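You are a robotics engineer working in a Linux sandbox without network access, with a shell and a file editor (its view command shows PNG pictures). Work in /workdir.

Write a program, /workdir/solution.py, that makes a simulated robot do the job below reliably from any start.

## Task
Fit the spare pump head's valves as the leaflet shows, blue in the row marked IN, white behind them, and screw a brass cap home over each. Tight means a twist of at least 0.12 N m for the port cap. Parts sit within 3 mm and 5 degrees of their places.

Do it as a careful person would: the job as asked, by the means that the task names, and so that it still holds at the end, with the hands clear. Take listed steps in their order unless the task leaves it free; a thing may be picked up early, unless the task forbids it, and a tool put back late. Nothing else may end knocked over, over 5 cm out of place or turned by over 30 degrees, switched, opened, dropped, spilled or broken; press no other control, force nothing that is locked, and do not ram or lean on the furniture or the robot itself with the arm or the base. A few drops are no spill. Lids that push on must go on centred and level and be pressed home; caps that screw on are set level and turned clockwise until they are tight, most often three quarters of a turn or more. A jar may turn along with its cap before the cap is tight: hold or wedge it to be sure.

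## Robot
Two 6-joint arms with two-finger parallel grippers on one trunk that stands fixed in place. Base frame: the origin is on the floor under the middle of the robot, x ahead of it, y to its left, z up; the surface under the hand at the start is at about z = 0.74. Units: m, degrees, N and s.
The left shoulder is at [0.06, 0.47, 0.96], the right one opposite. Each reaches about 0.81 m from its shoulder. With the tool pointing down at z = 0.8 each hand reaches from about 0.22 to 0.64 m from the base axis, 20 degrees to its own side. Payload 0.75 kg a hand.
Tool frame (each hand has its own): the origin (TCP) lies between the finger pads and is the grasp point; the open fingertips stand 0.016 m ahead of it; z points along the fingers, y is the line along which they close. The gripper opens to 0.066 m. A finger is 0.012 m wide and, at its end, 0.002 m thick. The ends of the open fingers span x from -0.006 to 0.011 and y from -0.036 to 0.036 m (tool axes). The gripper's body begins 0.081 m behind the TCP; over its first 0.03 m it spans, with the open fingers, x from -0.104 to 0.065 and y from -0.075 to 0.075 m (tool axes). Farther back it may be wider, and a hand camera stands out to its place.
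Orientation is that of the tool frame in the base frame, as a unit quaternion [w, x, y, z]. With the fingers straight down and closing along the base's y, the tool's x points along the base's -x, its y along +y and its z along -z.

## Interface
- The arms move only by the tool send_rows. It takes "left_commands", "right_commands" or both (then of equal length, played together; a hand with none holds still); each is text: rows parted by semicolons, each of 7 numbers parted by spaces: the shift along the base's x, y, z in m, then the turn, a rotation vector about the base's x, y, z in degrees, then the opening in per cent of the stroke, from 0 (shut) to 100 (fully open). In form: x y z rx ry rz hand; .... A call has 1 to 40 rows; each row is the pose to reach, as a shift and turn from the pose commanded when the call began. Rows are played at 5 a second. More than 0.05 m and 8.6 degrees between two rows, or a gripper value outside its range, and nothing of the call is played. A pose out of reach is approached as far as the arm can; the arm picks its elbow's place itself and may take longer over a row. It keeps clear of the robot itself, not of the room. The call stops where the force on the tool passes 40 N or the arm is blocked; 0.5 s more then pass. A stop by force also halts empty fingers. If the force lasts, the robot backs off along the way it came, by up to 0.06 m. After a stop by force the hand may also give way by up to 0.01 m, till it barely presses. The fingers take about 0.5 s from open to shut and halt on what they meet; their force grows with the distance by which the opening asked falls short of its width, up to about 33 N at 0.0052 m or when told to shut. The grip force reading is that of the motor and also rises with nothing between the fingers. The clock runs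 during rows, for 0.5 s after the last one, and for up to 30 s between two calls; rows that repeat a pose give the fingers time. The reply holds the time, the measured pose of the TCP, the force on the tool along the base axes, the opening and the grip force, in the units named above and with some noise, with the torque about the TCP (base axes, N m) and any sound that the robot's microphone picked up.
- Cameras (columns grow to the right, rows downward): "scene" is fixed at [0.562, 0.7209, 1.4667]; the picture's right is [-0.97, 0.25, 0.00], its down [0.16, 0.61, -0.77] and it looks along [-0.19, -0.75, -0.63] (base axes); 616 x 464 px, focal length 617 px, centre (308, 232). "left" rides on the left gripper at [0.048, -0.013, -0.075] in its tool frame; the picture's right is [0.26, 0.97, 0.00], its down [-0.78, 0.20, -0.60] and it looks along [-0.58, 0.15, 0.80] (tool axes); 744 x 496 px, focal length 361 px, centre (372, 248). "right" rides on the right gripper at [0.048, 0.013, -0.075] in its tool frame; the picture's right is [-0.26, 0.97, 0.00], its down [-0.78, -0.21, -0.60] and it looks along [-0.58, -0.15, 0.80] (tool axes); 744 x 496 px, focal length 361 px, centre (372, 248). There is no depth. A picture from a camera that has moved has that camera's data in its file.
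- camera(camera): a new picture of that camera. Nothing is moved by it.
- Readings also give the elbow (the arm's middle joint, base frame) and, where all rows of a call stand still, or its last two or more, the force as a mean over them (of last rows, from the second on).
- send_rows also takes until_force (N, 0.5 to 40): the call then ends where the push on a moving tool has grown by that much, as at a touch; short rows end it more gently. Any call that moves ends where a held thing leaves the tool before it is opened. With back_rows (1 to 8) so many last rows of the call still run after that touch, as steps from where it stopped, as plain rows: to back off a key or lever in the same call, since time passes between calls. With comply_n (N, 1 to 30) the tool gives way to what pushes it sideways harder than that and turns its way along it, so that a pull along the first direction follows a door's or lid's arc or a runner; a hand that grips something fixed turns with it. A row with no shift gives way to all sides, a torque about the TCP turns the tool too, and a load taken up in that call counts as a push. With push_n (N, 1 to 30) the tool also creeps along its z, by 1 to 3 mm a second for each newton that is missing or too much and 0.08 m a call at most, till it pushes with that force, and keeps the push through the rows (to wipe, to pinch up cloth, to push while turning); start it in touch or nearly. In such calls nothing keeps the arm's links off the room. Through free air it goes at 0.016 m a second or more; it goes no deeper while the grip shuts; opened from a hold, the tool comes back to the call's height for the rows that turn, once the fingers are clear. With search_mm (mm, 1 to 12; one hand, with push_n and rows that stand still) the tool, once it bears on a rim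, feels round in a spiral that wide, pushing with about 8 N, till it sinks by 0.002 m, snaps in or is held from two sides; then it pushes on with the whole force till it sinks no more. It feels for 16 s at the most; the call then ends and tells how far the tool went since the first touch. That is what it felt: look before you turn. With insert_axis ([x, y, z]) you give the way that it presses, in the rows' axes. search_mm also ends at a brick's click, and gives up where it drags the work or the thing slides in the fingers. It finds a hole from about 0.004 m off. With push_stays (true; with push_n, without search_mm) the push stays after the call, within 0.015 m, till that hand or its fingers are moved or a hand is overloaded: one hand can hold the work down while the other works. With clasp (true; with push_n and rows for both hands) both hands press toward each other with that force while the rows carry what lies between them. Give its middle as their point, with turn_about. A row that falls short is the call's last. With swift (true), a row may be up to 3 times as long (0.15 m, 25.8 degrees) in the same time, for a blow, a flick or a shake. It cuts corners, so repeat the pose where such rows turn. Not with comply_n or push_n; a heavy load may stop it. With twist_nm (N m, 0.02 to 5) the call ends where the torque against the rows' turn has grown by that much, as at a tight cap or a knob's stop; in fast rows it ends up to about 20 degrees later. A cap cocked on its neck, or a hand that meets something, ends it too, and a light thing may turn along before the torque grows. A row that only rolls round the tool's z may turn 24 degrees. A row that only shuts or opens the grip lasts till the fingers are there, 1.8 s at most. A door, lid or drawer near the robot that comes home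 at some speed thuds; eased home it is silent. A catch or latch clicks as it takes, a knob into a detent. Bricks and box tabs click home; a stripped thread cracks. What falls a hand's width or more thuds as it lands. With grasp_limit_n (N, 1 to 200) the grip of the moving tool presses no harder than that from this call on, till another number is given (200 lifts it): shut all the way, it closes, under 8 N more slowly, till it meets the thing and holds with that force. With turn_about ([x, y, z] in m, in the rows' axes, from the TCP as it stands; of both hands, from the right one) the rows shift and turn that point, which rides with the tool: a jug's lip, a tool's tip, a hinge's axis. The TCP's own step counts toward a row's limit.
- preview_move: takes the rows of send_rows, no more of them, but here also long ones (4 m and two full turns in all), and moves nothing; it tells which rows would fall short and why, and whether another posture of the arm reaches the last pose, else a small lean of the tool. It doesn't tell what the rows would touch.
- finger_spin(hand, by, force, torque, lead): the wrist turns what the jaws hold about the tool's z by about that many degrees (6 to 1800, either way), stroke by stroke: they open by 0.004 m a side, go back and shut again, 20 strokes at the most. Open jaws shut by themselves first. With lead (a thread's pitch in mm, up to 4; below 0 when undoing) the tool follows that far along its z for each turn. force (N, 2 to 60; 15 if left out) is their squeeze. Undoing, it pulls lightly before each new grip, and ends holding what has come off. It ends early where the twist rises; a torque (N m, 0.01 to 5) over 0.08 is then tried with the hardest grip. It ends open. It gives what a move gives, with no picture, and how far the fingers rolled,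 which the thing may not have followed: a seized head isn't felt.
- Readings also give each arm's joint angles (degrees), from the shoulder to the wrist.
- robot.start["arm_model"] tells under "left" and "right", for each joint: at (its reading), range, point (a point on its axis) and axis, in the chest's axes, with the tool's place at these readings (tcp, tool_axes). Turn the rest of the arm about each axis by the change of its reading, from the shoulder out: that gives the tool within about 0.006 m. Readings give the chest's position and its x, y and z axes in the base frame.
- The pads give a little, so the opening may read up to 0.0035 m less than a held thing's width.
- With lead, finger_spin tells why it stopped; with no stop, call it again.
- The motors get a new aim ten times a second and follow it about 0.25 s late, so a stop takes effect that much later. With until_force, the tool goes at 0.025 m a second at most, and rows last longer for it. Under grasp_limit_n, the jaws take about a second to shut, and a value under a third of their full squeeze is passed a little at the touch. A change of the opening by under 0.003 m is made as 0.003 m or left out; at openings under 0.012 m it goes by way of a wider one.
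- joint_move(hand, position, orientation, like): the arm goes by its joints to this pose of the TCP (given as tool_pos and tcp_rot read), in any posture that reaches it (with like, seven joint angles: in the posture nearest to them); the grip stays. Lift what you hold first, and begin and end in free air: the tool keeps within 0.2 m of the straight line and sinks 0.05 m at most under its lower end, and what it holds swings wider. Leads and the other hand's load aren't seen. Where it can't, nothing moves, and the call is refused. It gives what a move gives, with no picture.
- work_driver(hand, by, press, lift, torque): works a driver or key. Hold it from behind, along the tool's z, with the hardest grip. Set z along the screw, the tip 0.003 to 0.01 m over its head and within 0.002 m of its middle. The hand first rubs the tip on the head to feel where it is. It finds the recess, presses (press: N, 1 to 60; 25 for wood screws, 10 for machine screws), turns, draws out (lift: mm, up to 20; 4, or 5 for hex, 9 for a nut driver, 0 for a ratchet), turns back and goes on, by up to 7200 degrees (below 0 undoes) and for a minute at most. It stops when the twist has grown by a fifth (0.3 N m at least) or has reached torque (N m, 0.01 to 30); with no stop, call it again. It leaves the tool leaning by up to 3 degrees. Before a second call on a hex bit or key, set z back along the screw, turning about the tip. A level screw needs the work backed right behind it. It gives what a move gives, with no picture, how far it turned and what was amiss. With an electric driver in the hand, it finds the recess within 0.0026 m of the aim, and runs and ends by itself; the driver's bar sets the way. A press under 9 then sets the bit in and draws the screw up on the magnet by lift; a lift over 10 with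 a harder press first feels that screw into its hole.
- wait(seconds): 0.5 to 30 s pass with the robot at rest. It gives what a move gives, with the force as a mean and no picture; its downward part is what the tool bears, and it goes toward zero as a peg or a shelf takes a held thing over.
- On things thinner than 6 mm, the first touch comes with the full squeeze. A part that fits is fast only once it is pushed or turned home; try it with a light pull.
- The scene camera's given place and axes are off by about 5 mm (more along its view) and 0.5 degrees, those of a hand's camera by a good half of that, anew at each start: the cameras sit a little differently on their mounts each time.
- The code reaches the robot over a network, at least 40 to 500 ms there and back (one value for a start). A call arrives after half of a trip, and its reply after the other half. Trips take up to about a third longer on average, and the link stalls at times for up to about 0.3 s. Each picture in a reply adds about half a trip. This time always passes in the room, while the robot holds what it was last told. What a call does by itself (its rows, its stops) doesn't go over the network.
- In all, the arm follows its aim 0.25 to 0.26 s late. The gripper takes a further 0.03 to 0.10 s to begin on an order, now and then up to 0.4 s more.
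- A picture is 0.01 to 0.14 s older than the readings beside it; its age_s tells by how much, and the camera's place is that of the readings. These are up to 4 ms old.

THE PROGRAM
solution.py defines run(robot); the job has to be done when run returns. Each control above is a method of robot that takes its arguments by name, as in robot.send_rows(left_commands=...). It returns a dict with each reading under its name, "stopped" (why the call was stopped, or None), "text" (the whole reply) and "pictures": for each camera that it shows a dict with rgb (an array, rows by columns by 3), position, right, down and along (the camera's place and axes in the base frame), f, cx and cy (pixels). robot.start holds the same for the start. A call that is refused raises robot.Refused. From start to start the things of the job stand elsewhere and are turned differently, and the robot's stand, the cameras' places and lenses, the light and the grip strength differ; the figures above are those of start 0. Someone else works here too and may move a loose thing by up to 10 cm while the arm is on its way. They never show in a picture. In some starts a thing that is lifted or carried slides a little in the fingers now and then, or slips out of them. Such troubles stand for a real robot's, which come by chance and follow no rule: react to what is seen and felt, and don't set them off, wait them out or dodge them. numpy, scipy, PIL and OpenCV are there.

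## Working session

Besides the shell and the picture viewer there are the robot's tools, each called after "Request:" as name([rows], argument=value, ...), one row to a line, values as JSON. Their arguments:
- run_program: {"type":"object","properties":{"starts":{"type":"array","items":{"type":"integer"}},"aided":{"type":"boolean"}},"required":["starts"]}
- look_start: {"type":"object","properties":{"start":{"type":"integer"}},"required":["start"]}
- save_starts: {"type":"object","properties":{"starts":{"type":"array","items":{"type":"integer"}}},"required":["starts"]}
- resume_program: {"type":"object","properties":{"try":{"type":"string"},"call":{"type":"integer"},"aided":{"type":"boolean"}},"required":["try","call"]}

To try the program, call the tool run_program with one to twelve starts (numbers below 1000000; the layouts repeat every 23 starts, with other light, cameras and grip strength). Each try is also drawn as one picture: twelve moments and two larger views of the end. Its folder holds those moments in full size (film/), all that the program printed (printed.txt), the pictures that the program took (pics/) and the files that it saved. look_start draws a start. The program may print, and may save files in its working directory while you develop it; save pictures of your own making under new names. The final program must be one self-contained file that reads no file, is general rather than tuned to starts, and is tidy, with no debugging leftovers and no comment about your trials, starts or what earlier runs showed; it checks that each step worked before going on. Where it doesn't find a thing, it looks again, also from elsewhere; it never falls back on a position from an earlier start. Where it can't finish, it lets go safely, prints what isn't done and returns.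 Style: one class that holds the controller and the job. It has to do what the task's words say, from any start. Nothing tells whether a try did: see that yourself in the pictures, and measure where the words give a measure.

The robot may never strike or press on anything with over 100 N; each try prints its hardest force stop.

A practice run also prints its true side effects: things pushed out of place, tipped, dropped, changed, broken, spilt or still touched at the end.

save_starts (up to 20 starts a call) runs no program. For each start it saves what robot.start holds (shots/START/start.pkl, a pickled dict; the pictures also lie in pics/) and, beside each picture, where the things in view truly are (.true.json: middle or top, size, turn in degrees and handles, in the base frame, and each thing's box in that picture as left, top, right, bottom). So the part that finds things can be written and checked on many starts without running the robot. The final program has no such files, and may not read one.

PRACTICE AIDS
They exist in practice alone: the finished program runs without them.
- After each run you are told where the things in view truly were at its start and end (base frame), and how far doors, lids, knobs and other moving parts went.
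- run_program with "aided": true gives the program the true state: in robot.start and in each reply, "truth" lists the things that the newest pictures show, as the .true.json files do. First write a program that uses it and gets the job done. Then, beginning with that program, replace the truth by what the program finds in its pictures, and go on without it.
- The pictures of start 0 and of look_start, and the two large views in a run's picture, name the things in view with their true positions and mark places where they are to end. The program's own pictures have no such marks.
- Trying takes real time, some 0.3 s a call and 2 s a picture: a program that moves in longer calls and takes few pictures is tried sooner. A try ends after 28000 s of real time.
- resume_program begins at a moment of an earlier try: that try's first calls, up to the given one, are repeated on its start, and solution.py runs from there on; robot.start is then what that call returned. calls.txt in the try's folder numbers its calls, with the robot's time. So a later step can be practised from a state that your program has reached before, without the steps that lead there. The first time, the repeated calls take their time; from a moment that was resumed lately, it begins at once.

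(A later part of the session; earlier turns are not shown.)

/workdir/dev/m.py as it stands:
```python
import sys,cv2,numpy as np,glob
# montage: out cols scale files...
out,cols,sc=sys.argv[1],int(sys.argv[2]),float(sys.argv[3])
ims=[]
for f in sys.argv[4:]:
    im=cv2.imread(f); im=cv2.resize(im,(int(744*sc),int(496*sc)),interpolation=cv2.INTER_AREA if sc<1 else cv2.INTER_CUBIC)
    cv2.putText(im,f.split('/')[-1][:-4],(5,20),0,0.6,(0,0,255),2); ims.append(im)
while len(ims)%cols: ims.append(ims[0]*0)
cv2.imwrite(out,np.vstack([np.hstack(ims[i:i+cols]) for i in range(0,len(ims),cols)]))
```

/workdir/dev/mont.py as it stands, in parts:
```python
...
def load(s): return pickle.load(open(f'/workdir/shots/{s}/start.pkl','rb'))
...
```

View /workdir/view/a.png

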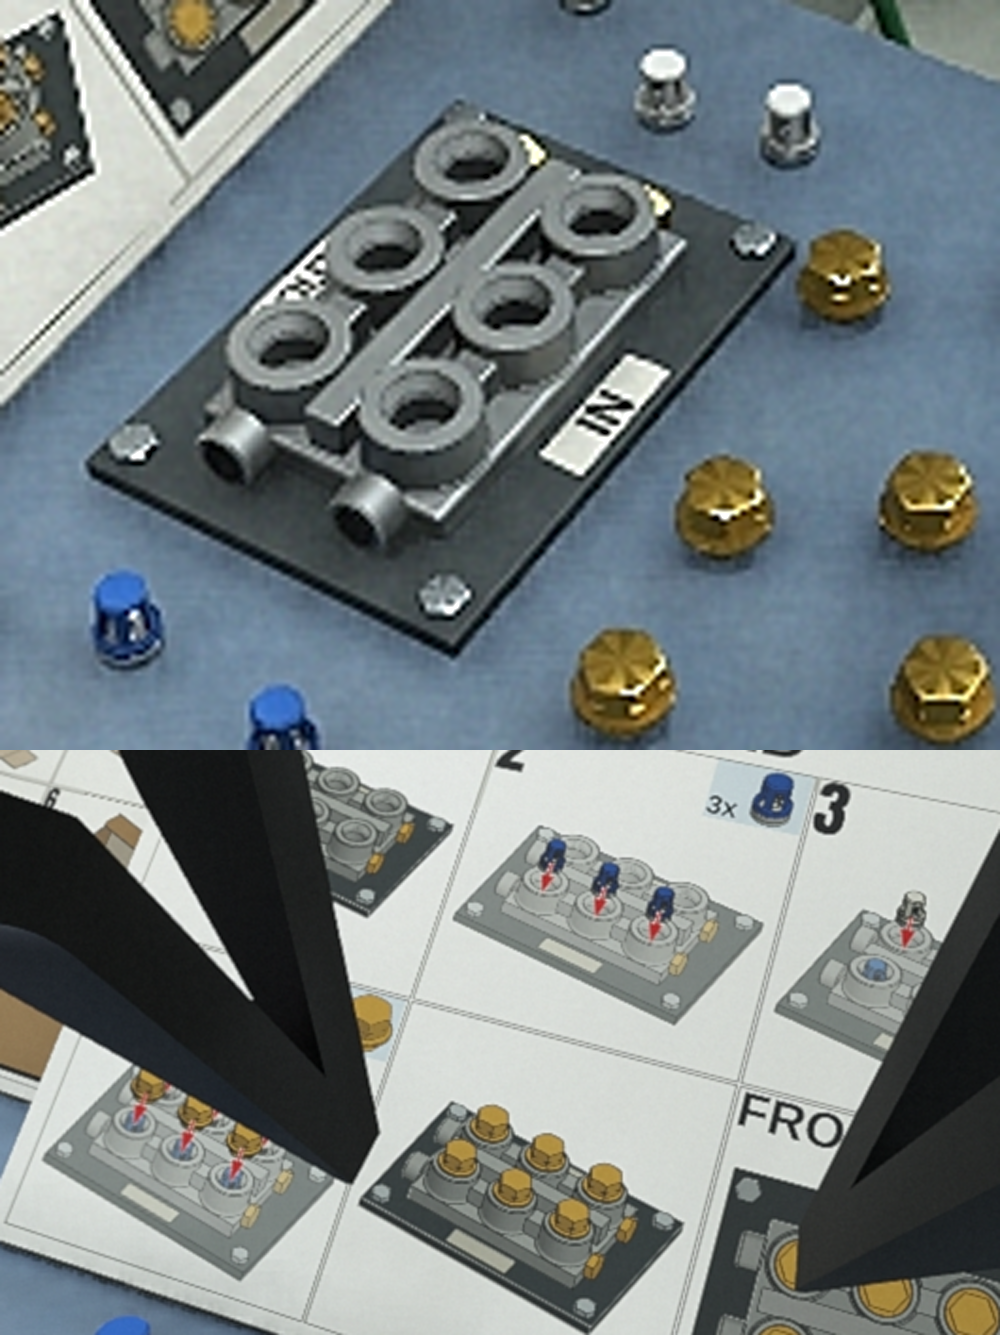

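```bash
cd /workdir; cat > dev/g1.py <<'E'
import json,numpy as np
def cam(f): return {k:np.array(v) for k,v in json.load(open(f)).items()}
def ray(c,u,v):
    d=c['along']+c['right']*(u-c['cx'])/c['f']+c['down']*(v-c['cy'])/c['f']; return d/np.linalg.norm(d)
def onz(c,u,v,z):
    d=ray(c,u,v); return c['position']+d*(z-c['position'][2])/d[2]
if __name__=='__main__':
  c=cam('runs/004_start0/pics/002_scene.json')
  P=lambda u,v,z:onz(c,u/5+140,v/5+240,z)
  print('caps',[P(*p,0.762).round(3) for p in [(843,258),(722,484),(928,476),(623,656),(940,662)]])
  pl=[P(*p,0.746) for p in [(87,462),(455,645),(795,243),(462,100)]]
  print('plate',np.round(pl,3),np.mean(pl,0),[np.linalg.norm(pl[i]-pl[i-1]) for i in range(4)])
  for z in (0.77,0.775,0.78,0.785):
    po=[P(*p,z) for p in [(423,404), (514,304), (598,214),(290,342),(385,247),(470,160)]]
    print(z,np.mean(po,0).round(4),[np.linalg.norm(po[a]-po[b]).round(4) for a,b in [(0,1),(1,2),(3,4),(4,5),(0,3),(1,4),(2,5)]])
  print(np.round(po,3))
  print([(np.hypot(p[0]-.06,p[1]-.47).round(3),np.hypot(p[0]-.06,p[1]+.47).round(3)) for p in po])
E
python3 dev/g1.py
```

```text
caps [array([0.384, 0.033, 0.762]), array([0.443, 0.117, 0.762]), array([0.382, 0.129, 0.762]), array([0.484, 0.172, 0.762]), array([0.398, 0.196, 0.762])]
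plate [[ 0.627  0.045  0.746]
 [ 0.529  0.143  0.746]
 [ 0.393  0.007  0.746]
 [ 0.489 -0.091  0.746]] [0.50964652 0.02606542 0.746     ] [np.float64(0.1944456492024161), np.float64(0.13905800196612686), np.float64(0.19211479276052867), np.float64(0.13720465393502618)]
0.77 [0.5092 0.0176 0.77  ] [np.float64(0.0486), np.float64(0.0471), np.float64(0.0485), np.float64(0.0471), np.float64(0.051), np.float64(0.0503), np.float64(0.0509)]
0.775 [0.5096 0.0227 0.775 ] [np.float64(0.0483), np.float64(0.0468), np.float64(0.0482), np.float64(0.0468), np.float64(0.0506), np.float64(0.05), np.float64(0.0505)]
0.78 [0.5099 0.0277 0.78  ] [np.float64(0.048), np.float64(0.0465), np.float64(0.0478), np.float64(0.0464), np.float64(0.0502), np.float64(0.0496), np.float64(0.0501)]
0.785 [0.5103 0.0328 0.785 ] [np.float64(0.0476), np.float64(0.0461), np.float64(0.0475), np.float64(0.0461), np.float64(0.0499), np.float64(0.0492), np.float64(0.0498)]
[[ 0.526  0.084  0.785]
 [ 0.493  0.05   0.785]
 [ 0.46   0.017  0.785]
 [ 0.561  0.049  0.785]
 [ 0.527  0.015  0.785]
 [ 0.495 -0.018  0.785]]
[(np.float64(0.605), np.float64(0.724)), (np.float64(0.603), np.float64(0.676)), (np.float64(0.604), np.float64(0.63)), (np.float64(0.655), np.float64(0.721)), (np.float64(0.652), np.float64(0.674)), (np.float64(0.654), np.float64(0.628))]
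```

```bash
cd /workdir; python3 -c "
import cv2,numpy as np
def cr(n,x0,y0,x1,y1,s): return cv2.resize(cv2.imread(f'runs/004_start0/pics/{n}_left.png')[y0:y1,x0:x1],None,fx=s,fy=s,interpolation=cv2.INTER_CUBIC)
a=cr('016',190,0,650,310,3)
b=np.hstack([cr('030',220,280,450,400,3),cr('033',270,110,440,230,3),cr('033',280,240,340,360,3)])
cv2.imwrite('view/a.png',np.vstack([a,b]))
"
```

```text
(no output)
```

View /workdir/view/a.png

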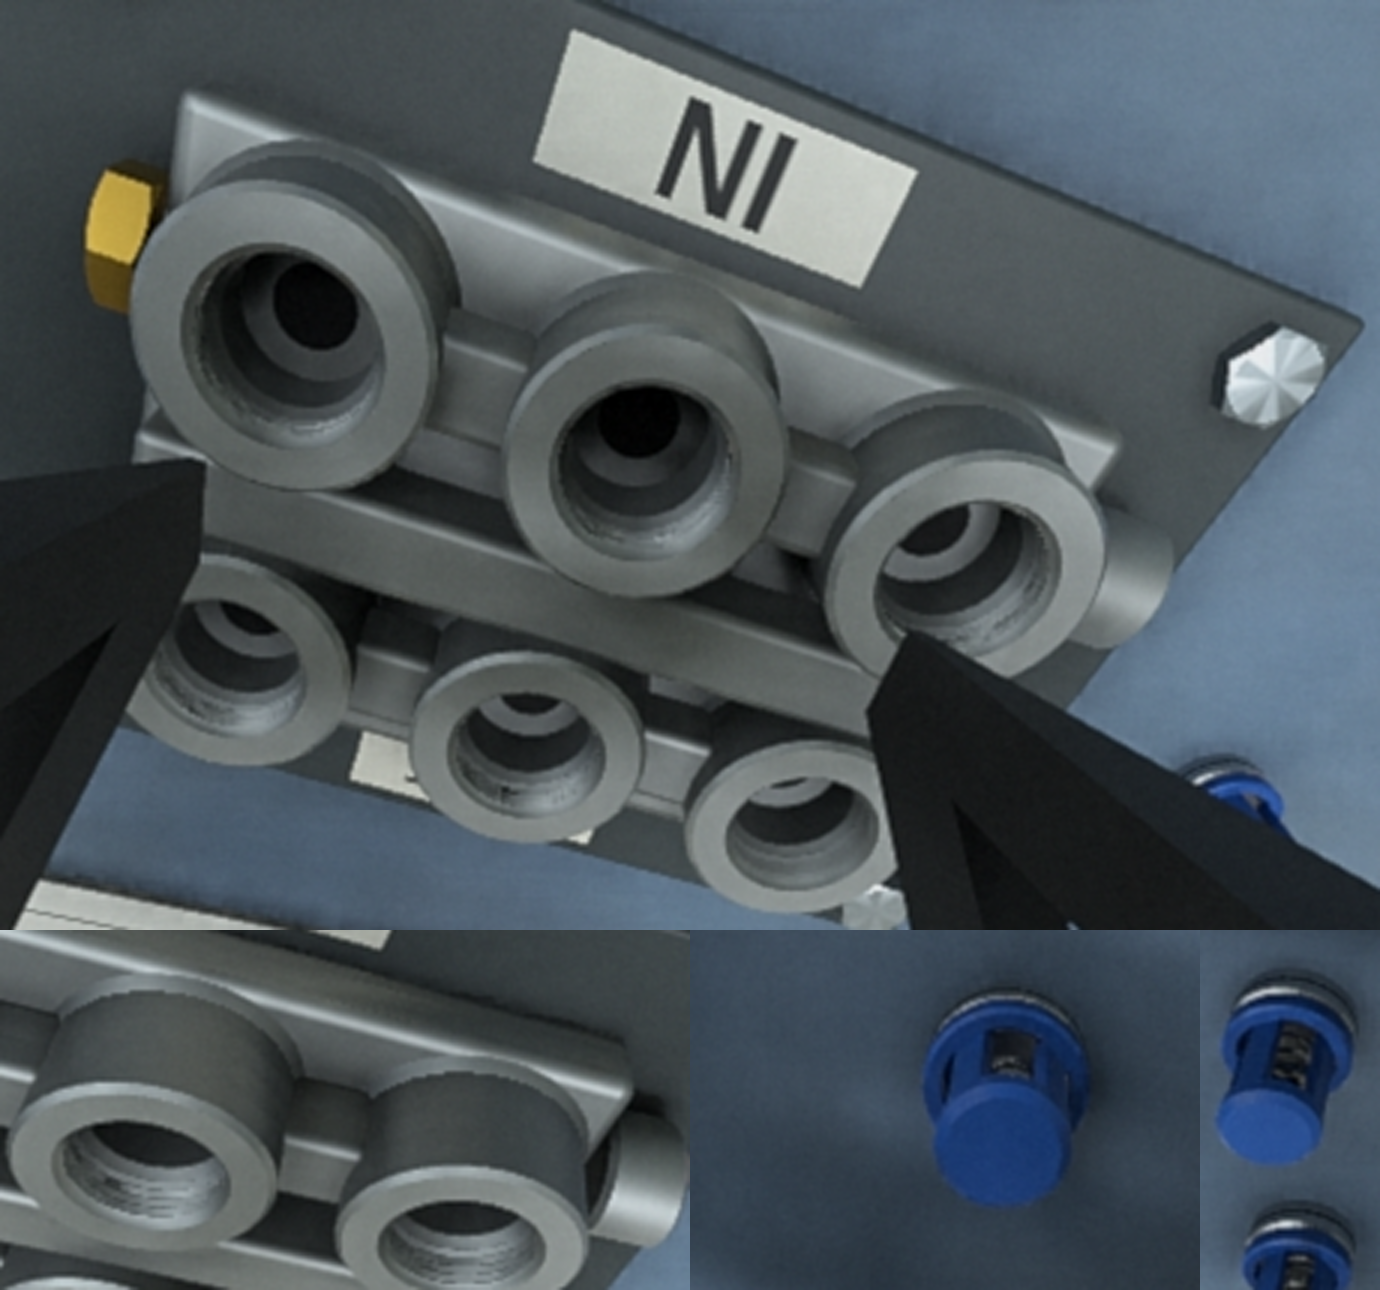

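```bash
cd /workdir; cat > dev/lib.py <<'E'
import numpy as np, os, pickle
from scipy.spatial.transform import Rotation as Rot
DOWN=np.diag([-1.,1,-1])
SH={'left':np.array([.06,.47,.96]),'right':np.array([.06,-.47,.96])}
def Rz(a): return Rot.from_euler('z',a,degrees=True).as_matrix()
def toolR(yaw,tilt=0): return Rz(yaw)@Rot.from_euler('y',-tilt,degrees=True).as_matrix()@DOWN
def rv(R): return Rot.from_matrix(R).as_rotvec(degrees=True)
def RV(w): return Rot.from_rotvec(w,degrees=True).as_matrix()
def bearing(h,p): d=np.array(p)-SH[h]; return np.degrees(np.arctan2(d[1],d[0]))
def pose(st,h):
    q=st[h+'_tcp_rot']; return np.array(st[h+'_tool_pos']),Rot.from_quat([*q[1:],q[0]]).as_matrix()
def txt(rows): return ';'.join(' '.join('%.5f'%v for v in r) for r in rows)
class C:
    def __init__(s,r):
        s.r=r; s.st=r.start; s.log=[]; s.g={'left':100,'right':100}
        s.cmd={h:pose(s.st,h) for h in SH}
    def pose(s,h): return pose(s.st,h)
    def path(s,h,poses,g=None,hold=2,quiet=False,**k):
        if g is not None: s.g[h]=g
        p0,R0=s.cmd[h]
        rows=[[*(p-p0),*rv(R@R0.T),s.g[h]] for p,R in poses]
        rows+=rows[-1:]*hold
        s.st=s.r.send_rows(**{h+'_commands':txt(rows)},**k)
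        p,R=poses[-1]; s.cmd[h]=(np.array(p),R)
        p1,R1=s.pose(h)
        s.log.append(dict(kind='move',hand=h,cmd=s.cmd[h],st={a:b for a,b in s.st.items() if a not in('pictures','truth')}))
        if not quiet: print('go',h,np.round(p,4),'err',np.round((p1-p)*1000,1),np.round(rv(R1@R.T),1),s.st['stopped'],s.st.get(h+'_mean force',s.st[h+'_contact_force']),s.st[h+'_ft_torque'],s.st[h+'_grip_width'])
        if s.st['stopped']: s.cmd[h]=(p1,R1)
    def go(s,h,p,R,g=None,step=0.03,**k):
        p0,R0=s.cmd[h]; d=np.array(p)-p0; w=rv(R@R0.T)
        n=int(max(np.linalg.norm(d)/step,np.linalg.norm(w)/7))+1
        s.path(h,[(p0+d*i/n,RV(w*i/n)@R0) for i in range(1,n+1)],g,**k)
    def pic(s,c,tag=''):
        o=s.r.camera(camera=c); p=o['pictures'][c]
        s.log.append(dict(kind='pic',cam=c,tag=tag,pic=p,cmd=dict(s.cmd),truth=o.get('truth'),st={a:b for a,b in s.st.items() if a not in('pictures','truth')})); return p
    def save(s): pickle.dump(s.log,open('log.pkl','wb'))
E
cat > solution.py <<'E'
import sys; sys.path.insert(0,'/workdir/dev')
from lib import *
def run(robot):
    c=C(robot); h='left'
    c.go('right',[0.25,-0.35,1.05],toolR(0)); c.pic('scene')
    H=np.array([0.503,0.021,0.74]); X=Rz(-135)[:,0]; Y=Rz(-45)[:,0]; Z=np.array([0,0,1.])
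    P=lambda x,y,z:H+(X*x+Y*y+Z*z)/1000
    for q,yaw,t in [((0,-130,200),-45,0),((0,-100,150),-45,0),((0,-80,110),-45,-5),((-40,-80,120),-80,0),((40,-90,120),-10,0),((0,-20,100),-45,20),
        ((0,25,85),-45,30),((0,25,70),-45,30),((0,25,70),-75,30),((0,25,70),-45,30),((0,25,70),-15,30),((0,25,70),-45,30),((47,25,70),-45,30),((0,25,70),-45,30),((-47,25,70),-45,30),((0,25,70),-45,30),
        ((0,25,70),-45,40),((0,-25,70),-45,30),((0,25,70),-45,30),((0,-25,70),-45,20),((0,-25,70),-75,20),((0,-25,70),-15,20)]:
        c.go(h,P(*q),toolR(yaw,t)); c.pic(h,str((q,yaw,t)))
    for g in (60,35,20,0):
        c.go(h,*c.cmd[h],g=g); c.pic(h,'g%d'%g)
    c.go(h,P(0,-100,150),toolR(-45,0),g=100)
    c.go(h,[0.35,0.35,1.0],toolR(-20,0))
    h='right'
    c.go(h,[0.35,-0.15,1.0],toolR(45,0))
    for q,yaw,t in [((130,0,200),45,0),((100,0,130),45,0),((47,0,90),48,30),((47,25,70),48,30),((0,25,70),48,35),((0,25,70),18,35),((0,25,70),48,35),((0,25,70),68,35),((0,25,70),48,35),((100,0,130),45,0)]:
        c.go(h,P(*q),toolR(yaw,t)); c.pic(h,str((q,yaw,t)))
    c.save()
E
```

```text
(no output)
```

Request:
run_program(starts=[0])

```text
start 0: the program ran to its end; ended at 90 s after 77 calls; force stops 1, the hardest at 40 N; side effects: none; picture: runs/005_start0/film.png
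truly, at the start (base frame, m): inlet valve middle [0.575, 0.164, 0.753], turned -171.0 degrees; inlet valve middle [0.614, 0.112, 0.753], turned -98.0 degrees; inlet valve middle [0.661, 0.084, 0.753], turned 91.0 degrees; outlet valve middle [0.428, -0.146, 0.753], turned -130.0 degrees; outlet valve middle [0.375, -0.048, 0.753], turned -83.0 degrees; outlet valve middle [0.413, -0.076, 0.753], turned -173.0 degrees; port cap middle [0.391, 0.195, 0.751], turned -135.0 degrees; port cap middle [0.479, 0.17, 0.751], turned 38.0 degrees; port cap middle [0.375, 0.127, 0.751], turned -136.0 degrees; port cap middle [0.436, 0.114, 0.751], turned 21.0 degrees; port cap middle [0.376, 0.027, 0.751], turned -169.0 degrees; port cap middle [0.306, 0.043, 0.751], turned -155.0 degrees; nozzle kit box middle [0.612, 0.23, 0.75], turned -42.0 degrees; brown mailer right inner wall middle [0.63, 0.34, 0.741], turned to -0.0 degrees (shut 90.0, open 0.0)
truly, at the end (base frame, m): inlet valve middle [0.575, 0.164, 0.753], turned -171.0 degrees; inlet valve middle [0.614, 0.112, 0.753], turned -98.0 degrees; inlet valve middle [0.661, 0.084, 0.753], turned 91.0 degrees; outlet valve middle [0.428, -0.146, 0.753], turned -130.0 degrees; outlet valve middle [0.375, -0.048, 0.753], turned -83.0 degrees; outlet valve middle [0.413, -0.076, 0.753], turned -173.0 degrees; port cap middle [0.391, 0.195, 0.751], turned -135.0 degrees; port cap middle [0.479, 0.17, 0.751], turned 38.0 degrees; port cap middle [0.375, 0.127, 0.751], turned -136.0 degrees; port cap middle [0.436, 0.114, 0.751], turned 21.0 degrees; port cap middle [0.376, 0.027, 0.751], turned -169.0 degrees; port cap middle [0.306, 0.043, 0.751], turned -155.0 degrees; leaflet middle [0.692, -0.083, 0.873], turned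 -131.0 degrees; nozzle kit box middle [0.612, 0.23, 0.75], turned -42.0 degrees; brown mailer right inner wall middle [0.63, 0.34, 0.741], turned to -0.0 degrees (shut 90.0, open 0.0); brown mailer right wall top middle [0.654, 0.364, 0.741], turned to -0.0 degrees (shut 90.0, open 0.0)
truly, parts that move: brown mailer right inner wall turns from 90 (shut) to 0 (open) degrees: -0 at the start, -0 to -0 on the way, -0 at the end; tap lever turns from 0 (shut) to 90 (open) degrees: -0 at the start, -0 to -0 on the way, -0 at the end; brown mailer right back ear turns from 90 (shut) to 0 (open) degrees: 0 at the start, 0 to 0 on the way, 0 at the end; brown mailer right lid wing turns from 90 (shut) to 0 (open) degrees: 0 at the start, 0 to 0 on the way, 0 at the end; brown mailer right wall top turns from 90 (shut) to 0 (open) degrees: -0 at the start, -0 to -0 on the way, -0 at the end
-0.15, -0.15, 0.01] 0.0659
go left [0.4853 0.0387 0.81  ] err [  0.6  -8.  -13.6] [ 0.  -0.5 -1. ] None [14.38, -16.65, -3.38] [-0.38, -0.27, -0.24] 0.0655
go left [0.4853 0.0387 0.81  ] err [ 3.4 -3.4  3.4] [-1.  -0.5 -0. ] None [-10.68, 9.07, 1.33] [-0.05, -0.21, 0.03] 0.0659
go left [0.4853 0.0387 0.81  ] err [ 4.6 -0.8  3.6] [ 0.6 -1.2 -0.3] None [-9.54, 11.95, 1.11] [-0.27, -0.05, -0.08] 0.0659
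go left [0.4853 0.0387 0.81  ] err [ 4.7 -1.   3.6] [ 0.6 -1.2 -0.3] None [-4.56, 5.86, 1.5] [-0.06, 0.07, 0.01] 0.0401
go left [0.4853 0.0387 0.81  ] err [ 4.7 -1.   3.5] [ 0.5 -1.2 -0.2] None [-3.19, 4.32, 1.61] [0.0, 0.07, 0.0] 0.023
go left [0.4853 0.0387 0.81  ] err [ 4.8 -1.1  3.4] [ 0.5 -1.3 -0.1] None [-3.09, 4.22, 1.8] [-0.03, 0.07, 0.02] 0.0129
go left [0.4853 0.0387 0.81  ] err [ 4.8 -1.1  3.2] [ 0.5 -1.3 -0.1] None [-3.11, 4.3, 1.43] [-0.03, 0.03, 0.0] 0.0
go left [0.4323 0.0917 0.89  ] err [  1.4   0.5 -19.2] [ 1.3  0.5 -0.3] None [1.27, -1.85, -4.93] [-0.11, -0.24, -0.01] 0.0659
go left [0.35 0.35 1.  ] err [ 9.2 -7.   1. ] [ 0.3 -0.4 -0.5] None [7.97, -3.86, 1.24] [-0.03, -0.26, 0.02] 0.0659
go right [ 0.35 -0.15  1.  ] err [-0.9 -3.8 -0.9] [ 0.2  0.6 -1.1] None [-6.0, -6.98, -3.54] [0.2, -0.18, -0.01] 0.0659
go right [ 0.4111 -0.0709  0.94  ] err [-2.3 -2.3 -1.5] [ 0.3  0.5 -0.2] None [-8.69, -10.26, -2.85] [0.2, -0.15, 0.06] 0.0659
go right [ 0.4323 -0.0497  0.87  ] err [-2.2  0.  -2.4] [-0.3  1.  -0.3] None [-10.05, -10.87, -0.23] [-0.19, 0.17, 0.01] 0.0659
go right [ 0.4698 -0.0122  0.83  ] err [ -7.1  -3.9 -24.4] [-1.8  2.4 -0.1] None [9.18, 10.35, -3.85] [-0.21, 0.18, -0.01] 0.0659
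go right [ 0.4874 -0.0299  0.81  ] err [-5.3  1.1 -4. ] [-0.2  1.1  0.1] None [3.83, 4.45, 1.36] [-0.23, 0.14, 0.05] 0.0659
go right [0.5207 0.0033 0.81  ] err [-5.5  0.4 -3.6] [-0.1  1.2  0.4] None [-9.39, -8.75, 1.73] [0.15, -0.18, -0.03] 0.0659
go right [0.5207 0.0033 0.81  ] err [-1.8 -1.2 -4.5] [-0.   0.7  0.1] None [-8.99, -12.33, 1.96] [0.21, -0.07, 0.11] 0.0659
go right [0.5207 0.0033 0.81  ] err [ -3.5  -1.4 -17.8] [-0.5  1.7 -0.1] None [10.31, 10.73, -1.11] [-0.13, 0.2, -0.04] 0.0659
go right [0.5207 0.0033 0.81  ] err [-4.5 -0.5 -3.3] [-0.   1.2  0.2] None [-11.48, -9.0, 2.42] [0.08, -0.21, -0.1] 0.0659
go right [0.5207 0.0033 0.81  ] err [ -2.8  -3.7 -17.9] [-0.8  1.8  0.3] None [7.75, 5.88, 2.03] [-0.16, 0.36, 0.17] 0.0659
go right [ 0.4323 -0.0497  0.87  ] err [ -3.4  -2.1 -21.6] [-1.3  2.  -0.2] None [-2.44, -3.68, -3.64] [0.18, -0.17, 0.0] 0.0659
```

```bash
cd /workdir; head -24 runs/005_start0/printed.txt | cut -c1-200; ls runs/005_start0/pics/*left.png | tr '\n' ' '; python3 dev/m.py view/a.png 3 0.8 $(ls runs/005_start0/pics/*left.png | sed -n '2p;4p;7p;9p;10p;12p;18p;21p;25p')
```

```text
go right [ 0.25 -0.35  1.05] err [1.5 3.2 2.6] [ 0.2  0.1 -0.2] None [5.59, 4.03, 2.59] [0.01, -0.08, -0.02] 0.0659
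go left [0.4111 0.1129 0.94  ] err [-1.1  3.1  0.9] [-0.1  0.9  0.6] None [-8.27, 8.39, -1.5] [0.23, 0.15, 0.02] 0.0659
go left [0.4323 0.0917 0.89  ] err [-2.2  3.5 -2.9] [0.1 1.1 0.4] None [-9.31, 9.84, -0.61] [0.1, 0.17, 0.03] 0.0659
go left [0.4464 0.0776 0.85  ] err [-2.1  2.4 -2.9] [-0.5  0.8  0.2] None [-10.3, 10.74, -0.14] [0.03, 0.1, -0.02] 0.0659
go left [0.4747 0.1059 0.86  ] err [ -5.2   4.1 -20.8] [ 1.2  2.7 -0.1] None [11.73, -10.66, -1.86] [0.08, -0.02, 0.01] 0.0659
go left [0.4111 0.0564 0.86  ] err [ -2.9   4.3 -19.9] [ 1.4  1.4 -0.2] None [9.22, -10.07, -2.63] [-0.05, 0.02, 0.0] 0.0659
go left [0.4889 0.0351 0.84  ] err [-5.1  0.5 -1.2] [-0.   0.7 -0.2] None [1.67, -2.38, 2.44] [0.2, 0.13, 0.0] 0.0659
go left [0.5207 0.0033 0.825 ] err [-6.8  3.8 -4.9] [ 0.1  0.9 -0.5] None [-10.11, 9.59, 1.76] [0.23, 0.18, -0.01] 0.0659
go left [0.5207 0.0033 0.81  ] err [-4.9  1.9  0.4] [-0.3  0.5 -0.5] None [-1.68, 1.43, 2.82] [0.25, 0.15, 0.0] 0.0659
go left [0.5207 0.0033 0.81  ] err [-5.9  1.7 -3.9] [ 0.   1.2 -0.3] None [-13.46, 10.78, 1.65] [-0.05, -0.21, 0.05] 0.0659
go left [0.5207 0.0033 0.81  ] err [ -2.2   1.4 -10.5] [-0.1  0.3 -1.2] None [13.0, -12.98, 1.09] [0.05, -0.06, -0.11] 0.0659
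go left [0.5207 0.0033 0.81  ] err [-2.2  4.7 -2.5] [ 0.2  0.5 -0.6] None [-10.47, 13.5, 1.81] [-0.24, -0.08, -0.06] 0.0659
go left [0.5207 0.0033 0.81  ] err [ -9.7   6.6 -13. ] [0.5 3.6 2.1] None [-11.83, 8.28, 13.97] [0.95, 0.08, 1.1] 0.0659
go left [ 0.4874 -0.0299  0.81  ] err [-3.9  5.3 -7.4] [ 0.4  1.1 -0.5] None [-8.11, 10.9, 1.48] [0.05, 0.12, 0.04] 0.0659
go left [0.5207 0.0033 0.81  ] err [-4.1  1.7 -8.2] [ 0.1  0.8 -0.5] None [5.6, -6.22, 1.2] [0.22, 0.14, -0.02] 0.0659
go left [0.5539 0.0366 0.81  ] err [-6.9  1.1 -8.6] [-0.   0.9 -0.4] None [3.11, -2.79, 0.0] [-0.04, -0.11, 0.0] 0.0659
go left [0.5207 0.0033 0.81  ] err [  0.7  10.6 -11.9] [ 0.5  0.5 -0.2] None [13.69, -5.15, 2.32] [0.31, -0.02, -0.01] 0.0659
go left [0.5207 0.0033 0.81  ] err [ -0.5   9.2 -15.7] [ 0.9  0.9 -0.1] None [10.81, -7.34, -0.91] [0.09, -0.03, -0.06] 0.0659
go left [0.4853 0.0387 0.81  ] err [ 29.5 -21.4  -7.4] [-5.3 -5.9 -1.3] stopped in row 3 (left hand): the force on the tool passed its limit at 40 N (the readings are from after the stop); the command
go left [0.5207 0.0033 0.81  ] err [4.4 0.4 1.4] [-0.1 -0.7 -0. ] None [-10.16, 10.83, 1.73] [-0.15, -0.15, 0.01] 0.0659
go left [0.4853 0.0387 0.81  ] err [  0.6  -8.  -13.6] [ 0.  -0.5 -1. ] None [14.38, -16.65, -3.38] [-0.38, -0.27, -0.24] 0.0655
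go left [0.4853 0.0387 0.81  ] err [ 3.4 -3.4  3.4] [-1.  -0.5 -0. ] None [-10.68, 9.07, 1.33] [-0.05, -0.21, 0.03] 0.0659
go left [0.4853 0.0387 0.81  ] err [ 4.6 -0.8  3.6] [ 0.6 -1.2 -0.3] None [-9.54, 11.95, 1.11] [-0.27, -0.05, -0.08] 0.0659
go left [0.4853 0.0387 0.81  ] err [ 4.7 -1.   3.6] [ 0.6 -1.2 -0.3] None [-4.56, 5.86, 1.5] [-0.06, 0.07, 0.01] 0.0401
runs/005_start0/pics/000_left.png runs/005_start0/pics/004_left.png runs/005_start0/pics/006_left.png runs/005_start0/pics/009_left.png runs/005_start0/pics/011_left.png runs/005_start0/pics/014_left.png runs/005_start0/pics/016_left.png runs/005_start0/pics/018_left.png runs/005_start0/pics/021_left.png runs/005_start0/pics/023_left.png runs/005_start0/pics/025_left.png runs/005_start0/pics/028_left.png runs/005_start0/pics/030_left.png runs/005_start0/pics/033_left.png runs/005_start0/pics/035_left.png runs/005_start0/pics/037_left.png runs/005_start0/pics/040_left.png runs/005_start0/pics/042_left.png runs/005_start0/pics/044_left.png runs/005_start0/pics/047_left.png runs/005_start0/pics/049_left.png runs/005_start0/pics/051_left.png runs/005_start0/pics/054_left.png runs/005_start0/pics/056_left.png runs/005_start0/pics/058_left.png runs/005_start0/pics/061_left.png runs/005_start0/pics/063_left.png 
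```

View /workdir/view/a.png

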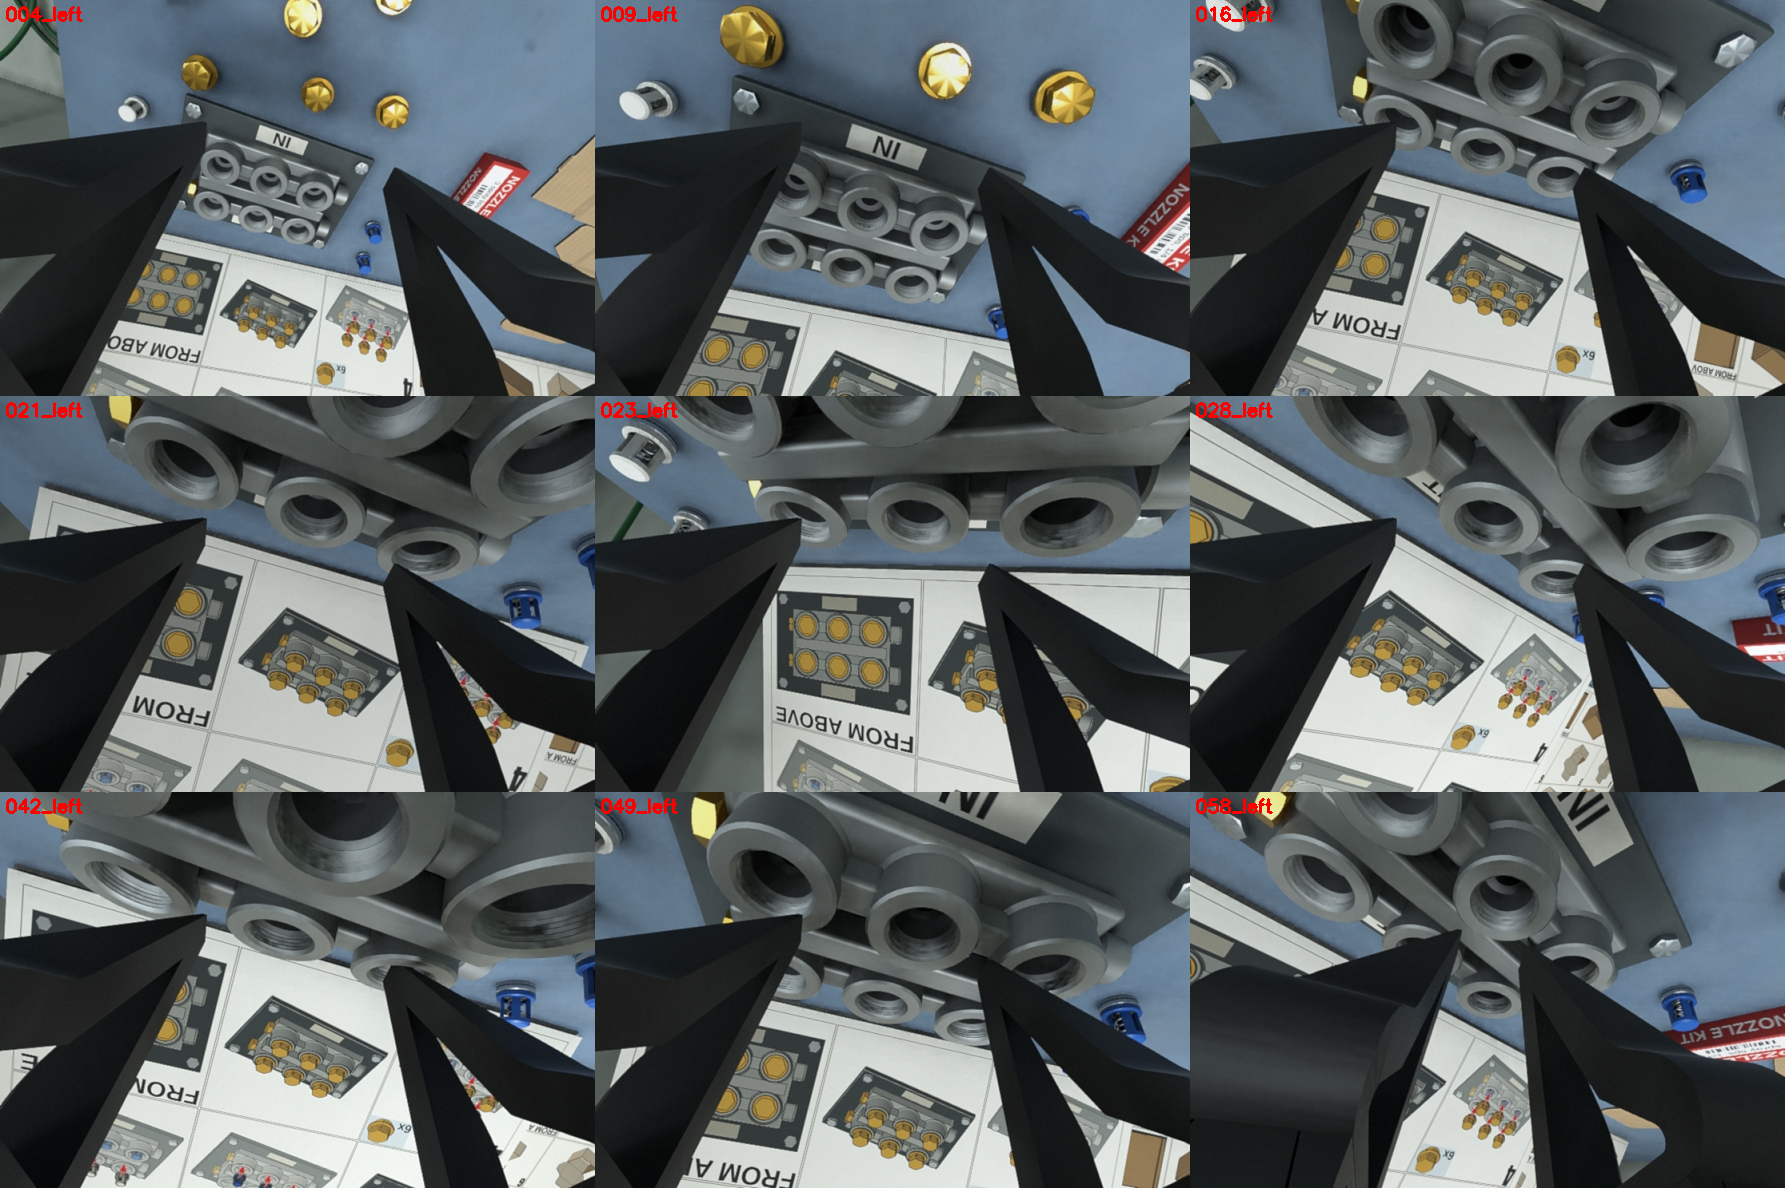

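```bash
cd /workdir; cat > dev/kin.py <<'E'
import numpy as np
from scipy.spatial.transform import Rotation as Rot
J=[0,1,3,4,5,6]
class Arm:
    def __init__(s,start,h):
        m=start['arm_model'][h]
        s.q0=np.array(m['at'])[J]; s.pt=np.array(m['point'])[J]+start['chest position']; s.ax=np.array(m['axis'])[J]
        s.ax/=np.linalg.norm(s.ax,axis=1)[:,None]
        s.tcp=np.array(m['tcp'])+start['chest position']; s.R0=Rot.from_matrix(np.array(m['tool_axes']).T).as_matrix()
        s.rng=np.array(m['range'])[J]
    def fk(s,q,jac=False):
        R=np.eye(3);t=np.zeros(3);A=[];P=[]
        for i in range(6):
            A.append(R@s.ax[i]);P.append(R@s.pt[i]+t)
            r=Rot.from_rotvec(s.ax[i]*np.radians(q[i]-s.q0[i])).as_matrix()
            t=t+R@(s.pt[i]-r@s.pt[i]); R=R@r
        p=R@s.tcp+t; R=R@s.R0
        if not jac: return p,R
        A=np.array(A);P=np.array(P)
        return p,R,np.vstack([np.cross(A,p-P).T,A.T]),P
    def ik(s,p,R,q):
        q=np.array(q,float)
        for _ in range(60):
            p1,R1,Jm,_=s.fk(q,True)
            e=np.r_[p-p1,Rot.from_matrix(R@R1.T).as_rotvec()]
            if np.abs(e).max()<1e-6: break
            d=np.degrees(np.linalg.solve(Jm.T@Jm+1e-6*np.eye(6),Jm.T@e)); q+=d/max(1,np.abs(d).max()/10)
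        return q
E
cat > dev/a1.py <<'E'
import sys; sys.path.insert(0,'/workdir/dev')
from lib import *; from kin import *; from mont import load
np.set_printoptions(suppress=True,linewidth=200,precision=2)
S=load(0); L=pickle.load(open('runs/005_start0/log.pkl','rb'))
A={h:Arm(S,h) for h in SH}; prev={h:A[h].q0 for h in SH}
for e in L:
    if e['kind']!='move': continue
    h=e['hand']; a=A[h]; q=np.array(e['st'][h+'_joint angles'])[J]
    p,R=pose(e['st'],h); pf,Rf=a.fk(q)
    qm=a.ik(p,R,q); qc=a.ik(*e['cmd'],q)
    print(h[0],q,'fk',((pf-p)*1000).round(1),'dq',(q-prev[h]).round(0),'err',(qm-qc)); prev[h]=q
E
python3 dev/a1.py
```

```text
r [ 32.5 -24.9 115.8   0.3  89.1  32.7] fk [-0.  -0.1  0.2] dq [-28. -43.  53.   0. -11. -28.] err [ 0.26  0.55 -0.91  0.26  0.33  0.48]
l [45.  30.5 68.7  0.7 81.4  0.5] fk [ 0.3  0.4 -0.2] dq [  5.  25. -17.   1.  -8. -40.] err [-0.45 -0.25  0.25  0.74  0.56  0.02]
l [45.1 39.6 63.2  0.7 78.   0.3] fk [ 0.2 -0.1  0. ] dq [ 0.  9. -6.  0. -3. -0.] err [-0.37 -0.12  0.8   0.73  0.14 -0.09]
l [45.1 51.1 49.5  0.9 84.6  0.1] fk [ 0.1 -0.2  0.9] dq [  0.  12. -14.   0.   7.  -0.] err [-0.34 -0.6   1.74  0.89 -0.93 -0.33]
l [ 41.   48.8  55.5   0.9  78.6 -39.3] fk [ 0.3 -0.3  0.1] dq [ -4.  -2.   6.   0.  -6. -39.] err [-0.28  2.15  0.06  0.87  0.65 -0.57]
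l [49.5 45.9 60.8  0.3 75.3 39.2] fk [0.  0.2 0.2] dq [ 8. -3.  5. -1. -3. 78.] err [-0.12  1.71  0.76  0.15 -0.52 -0.37]
l [45.6 45.9 63.5  0.4 51.   0.2] fk [ 0.1  0.1 -0.5] dq [ -4.   0.   3.   0. -24. -39.] err [ 0.15 -0.48  1.05  0.6  -0.11 -0.26]
l [45.4 51.1 59.9  0.8 39.9 -0.5] fk [-0.1  0.2  0.1] dq [ -0.   5.  -4.   0. -11.  -1.] err [-0.04 -0.91  2.53  1.17 -0.86 -1.08]
l [45.4 52.3 59.9  0.9 38.  -0.6] fk [-0.1  0.  -0.6] dq [ 0.  1.  0.  0. -2. -0.] err [-0.04 -1.11  2.08  1.19 -0.88 -1.1 ]
l [ 40.4  56.9  51.4  23.   49.6 -46.2] fk [-0.1 -0.   0.2] dq [ -5.   5.  -8.  22.  12. -46.] err [-0.01 -0.41  1.51  1.09  0.01 -0.69]
l [45.2 53.8 59.1  1.2 37.2 -1.7] fk [ 0.   0.  -0.1] dq [  5.  -3.   8. -22. -12.  44.] err [-0.24  0.5   1.1   1.55 -1.43 -2.39]
l [ 50.2  56.5  51.9 -21.9  48.8  45.7] fk [-0.2 -0.3  0. ] dq [  5.   3.  -7. -23.  12.  47.] err [-0.29 -1.02  2.35  0.42 -1.14 -0.66]
l [45.4 53.5 59.1  1.1 40.2  2.3] fk [ 0.1 -0.8  0.8] dq [ -5.  -3.   7.  23.  -9. -43.] err [-0.09  0.17  1.34  1.49  1.41  1.69]
l [50.  53.5 58.7 -2.9 39.   6.3] fk [-0.3  0.3 -0.1] dq [ 5.  0. -0. -4. -1.  4.] err [-0.29 -0.34  1.83  1.27 -0.54 -1.35]
l [45.4 53.5 58.9  0.8 38.4 -0.5] fk [-0.4 -0.   0.3] dq [-5.  0.  0.  4. -1. -7.] err [-0.07  0.18  1.1   1.17 -0.62 -1.14]
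l [40.7 53.6 59.   4.7 38.3 -7.6] fk [ 0.   0.  -0.6] dq [-5.  0.  0.  4. -0. -7.] err [ 0.12 -0.23  2.01  1.16 -1.09 -0.91]
l [44.6 53.4 60.   0.5 37.5 -1. ] fk [-0.1 -0.2 -0.5] dq [ 4. -0.  1. -4. -1.  7.] err [-0.87 -0.08  2.34  0.87 -1.51 -1.64]
l [44.7 50.1 71.5  1.1 19.8 -1.5] fk [-0.1  0.4 -0.6] dq [  0.  -3.  12.   1. -18.  -0.] err [-0.7   0.79  1.25  1.47 -0.74 -2.03]
l [44.7 48.  73.3  1.6 20.8 -3.1] fk [ 0.1 -0.2  0.6] dq [ 0. -2.  2.  0.  1. -2.] err [-0.81  4.79 -4.49  2.25 -8.18 -4.06]
l [45.2 53.5 57.4 -0.5 38.5  0.3] fk [-0.3 -0.2  0.4] dq [  0.   6. -16.  -2.  18.   3.] err [-0.23  0.22 -0.52 -0.35 -0.29 -0.12]
l [46.  50.2 63.9 -0.5 45.6  0.3] fk [0.  0.1 0.2] dq [ 1. -3.  6.  0.  7.  0.] err [ 0.56  2.37 -1.74 -0.31 -0.99 -0.31]
l [ 41.7  50.2  60.7  14.3  52.1 -40.5] fk [ 0.1  0.4 -0.4] dq [ -4.   0.  -3.  15.   6. -41.] err [-0.12  0.17 -0.76  0.62 -0.32 -0.45]
l [ 49.1  50.4  60.1 -15.3  53.2  41. ] fk [0.3 0.1 0.4] dq [  7.   0.  -1. -30.   1.  82.] err [ 0.11  0.28 -1.02 -1.43  0.41  0.25]
l [ 49.1  50.4  60.1 -15.3  53.2  41.1] fk [0.2 0.3 0.4] dq [0. 0. 0. 0. 0. 0.] err [ 0.11  0.33 -1.12 -1.42  0.45  0.24]
l [ 49.1  50.5  60.  -15.4  53.2  41.3] fk [0.6 0.3 0.1] dq [ 0.  0. -0. -0.  0.  0.] err [ 0.12  0.35 -1.13 -1.44  0.46  0.37]
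l [ 49.2  50.5  60.  -15.4  53.2  41.4] fk [-0.3 -0.4  0.2] dq [0. 0. 0. 0. 0. 0.] err [ 0.15  0.35 -1.08 -1.59  0.36  0.61]
l [ 49.2  50.5  60.  -15.5  53.2  41.5] fk [-0.1 -0.2  0.5] dq [ 0.  0.  0. -0.  0.  0.] err [ 0.15  0.36 -1.07 -1.6   0.34  0.62]
l [45.5 42.  62.1 -0.6 77.2  0.3] fk [ 0.3  0.2 -0.4] dq [ -4.  -8.   2.  15.  24. -41.] err [ 0.08  2.22 -0.28 -0.61 -0.7  -0.06]
l [ 23.3  -5.4 107.7  -0.5  77.6   2.8] fk [-0.4  0.2 -0.2] dq [-22. -47.  46.   0.   0.   2.] err [ 0.77  1.86 -2.22 -0.42  0.1   0.36]
r [47.3 14.3 82.8  0.6 83.2  3.2] fk [-0.   0.1  0.2] dq [ 15.  39. -33.   0.  -6. -30.] err [-0.54 -0.5   0.9   0.61 -0.18  0.49]
r [48.5 37.5 57.   0.6 85.7  3.6] fk [-0.3  0.2  0.1] dq [  1.  23. -26.   0.   2.   0.] err [-0.19 -0.72  1.57  0.56 -0.74 -0.01]
r [48.4 49.3 48.9  0.6 82.7  3.6] fk [ 0.3 -0.1  0.5] dq [-0. 12. -8.  0. -3.  0.] err [-0.03  0.59 -0.65  0.56  0.93  0.23]
r [48.3 45.  74.4  0.7 33.6 -0.1] fk [-0.3 -0.4 -0.7] dq [ -0.  -4.  26.   0. -49.  -4.] err [ 0.13  2.2  -0.06  0.68  0.8  -0.15]
r [45.7 44.9 75.1  3.4 31.  -4.7] fk [0.1 0.1 0.1] dq [-3. -0.  1.  3. -3. -5.] err [ 0.26  0.24  0.08  0.95  0.63 -0.3 ]
r [45.5 52.  63.   4.4 31.  -5.7] fk [-0.4  0.2 -0.6] dq [ -0.   7. -12.   1.   0.  -1.] err [ 0.1  -0.02  0.45  1.6   0.49 -1.15]
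r [ 51.1  55.7  55.6 -27.1  42.1  49. ] fk [ 0.4 -0.2  0.6] dq [  6.   4.  -7. -32.  11.  55.] err [-0.12  0.1   0.44  0.8  -0.23 -0.51]
r [45.2 53.7 62.2  4.4 30.8 -5.5] fk [ 0.  -0.5 -0.2] dq [ -6.  -2.   7.  32. -11. -54.] err [-0.08  1.74 -0.37  1.33  0.21 -0.6 ]
r [ 41.3  54.3  58.3  25.3  39.  -42.3] fk [ 0.4 -0.2  0.3] dq [ -4.   1.  -4.  21.   8. -37.] err [ 0.01  0.    0.5   0.93  0.54 -0.36]
r [45.  53.6 62.3  4.8 31.1 -6.4] fk [-0.4  0.  -0.1] dq [  4.  -1.   4. -20.  -8.  36.] err [-0.34  1.63 -0.23  1.79  0.49 -1.66]
r [48.3 51.1 49.3  0.7 82.   3.4] fk [ 0.3 -0.3  0. ] dq [  3.  -2. -13.  -4.  51.  10.] err [-0.11  2.4  -0.35  0.65  0.32 -0.03]
```

```bash
cd /workdir; grep stopped runs/005_start0/printed.txt; cat > dev/a2.py <<'E'
import sys,cv2; sys.path.insert(0,'/workdir/dev')
from lib import *; from mont import load
np.set_printoptions(suppress=True,linewidth=200,precision=4)
ims=[]
for s in range(12):
    d=load(s); row=[]
    for h in SH:
        p,R=pose(d,h); c=d['pictures'][h]
        if s<4: print(s,h,R.T@(c['position']-p),R.T@c['right'],R.T@c['along'],c['f'],c['cx'],c['cy'],c['rgb'].shape)
        row.append(c['rgb'][130:280,200:550])
    ims.append(np.hstack(row))
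cv2.imwrite('view/a.png',np.hstack([np.vstack(ims[:6]),np.vstack(ims[6:])])[...,::-1])
L=pickle.load(open('runs/005_start0/log.pkl','rb'))
for e in L:
    if e['st']['stopped'] and e['kind']=='move': print(e['st']['text'][:900]); print(list(e['st']))
E
python3 dev/a2.py
```

```text
go left [0.4853 0.0387 0.81  ] err [ 29.5 -21.4  -7.4] [-5.3 -5.9 -1.3] stopped in row 3 (left hand): the force on the tool passed its limit at 40 N (the readings are from after the stop); the commanded pose is now the measured one [-8.4, 6.9, 3.4] [0.14, 0.2, 0.06] 0.0659
0 left [ 0.0483 -0.0129 -0.0748] [ 0.2559  0.9667 -0.0008] [-0.5761  0.1533  0.8029] 361.1 372.0 248.0 (496, 744, 3)
0 right [ 0.0485  0.0123 -0.0743] [-0.257   0.9664 -0.0005] [-0.5772 -0.1531  0.8021] 361.1 372.0 248.0 (496, 744, 3)
1 left [ 0.048  -0.0129 -0.075 ] [ 0.2553  0.9668 -0.0009] [-0.5754  0.1527  0.8034] 361.1 372.0 248.0 (496, 744, 3)
1 right [ 0.0483  0.0126 -0.0744] [-0.256   0.9667  0.0011] [-0.5766 -0.1536  0.8024] 361.1 372.0 248.0 (496, 744, 3)
2 left [ 0.0484 -0.0128 -0.0745] [0.2569 0.9664 0.0022] [-0.5762  0.1514  0.8032] 361.1 372.0 248.0 (496, 744, 3)
2 right [ 0.0483  0.0128 -0.0744] [-0.2556  0.9668  0.0022] [-0.577  -0.1544  0.802 ] 361.1 372.0 248.0 (496, 744, 3)
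3 left [ 0.0484 -0.0125 -0.0747] [ 0.2551  0.9668 -0.0002] [-0.5753  0.1521  0.8037] 361.1 372.0 248.0 (496, 744, 3)
3 right [ 0.0484  0.0127 -0.0745] [-0.2573  0.9664  0.0007] [-0.5766 -0.1541  0.8023] 361.1 372.0 248.0 (496, 744, 3)
t: 42.3
left_tool_pos: [0.5148, 0.0173, 0.8026]
left_tcp_rot: [0.3, 0.373, 0.869, -0.124]
left_contact_force: [-8.4, 6.9, 3.4]
left_ft_torque: [0.14, 0.2, 0.06]
left_grip_width: 0.0659
left_finger_force: 0.1
left_joint angles: [44.7, 48.0, 0.0, 73.3, 1.6, 20.8, -3.1]
left_elbow: [0.2471, 0.2851, 1.1162]
right_tool_pos: [0.2497, -0.3482, 1.0524]
right_tcp_rot: [-0.001, 0.003, 1.0, 0.002]
right_contact_force: [1.2, -0.9, 0.0]
right_ft_torque: [0.0, 0.05, 0.02]
right_grip_width: 0.0659
right_finger_force: 0.0
right_joint angles: [32.4, -25.4, 0.0, 116.2, 0.4, 89.1, 32.6]
right_elbow: [-0.0032, -0.51, 1.2571]
left joints allow a turn about the tool's z of: [170.0, -180.0]
chest position: [0.0001, -0.0, 0.9599]
chest axes: [[1.0, 0.0, 0.0], [0.0, 1.0, 0.0], [0.0, 0.0, 1.0]]
stops so far: 1, the hardest at 40 N
stopped in row 3 (left hand): the force on the tool passed its limit at 40 N (the r
['stopped', 'text', 't', 'left_tool_pos', 'left_tcp_rot', 'left_contact_force', 'left_ft_torque', 'left_grip_width', 'left_finger_force', 'left_joint angles', 'left_elbow', 'right_tool_pos', 'right_tcp_rot', 'right_contact_force', 'right_ft_torque', 'right_grip_width', 'right_finger_force', 'right_joint angles', 'right_elbow', "left joints allow a turn about the tool's z of", 'chest position', 'chest axes', 'stops so far', 'stopped in row 3 (left hand)']
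```

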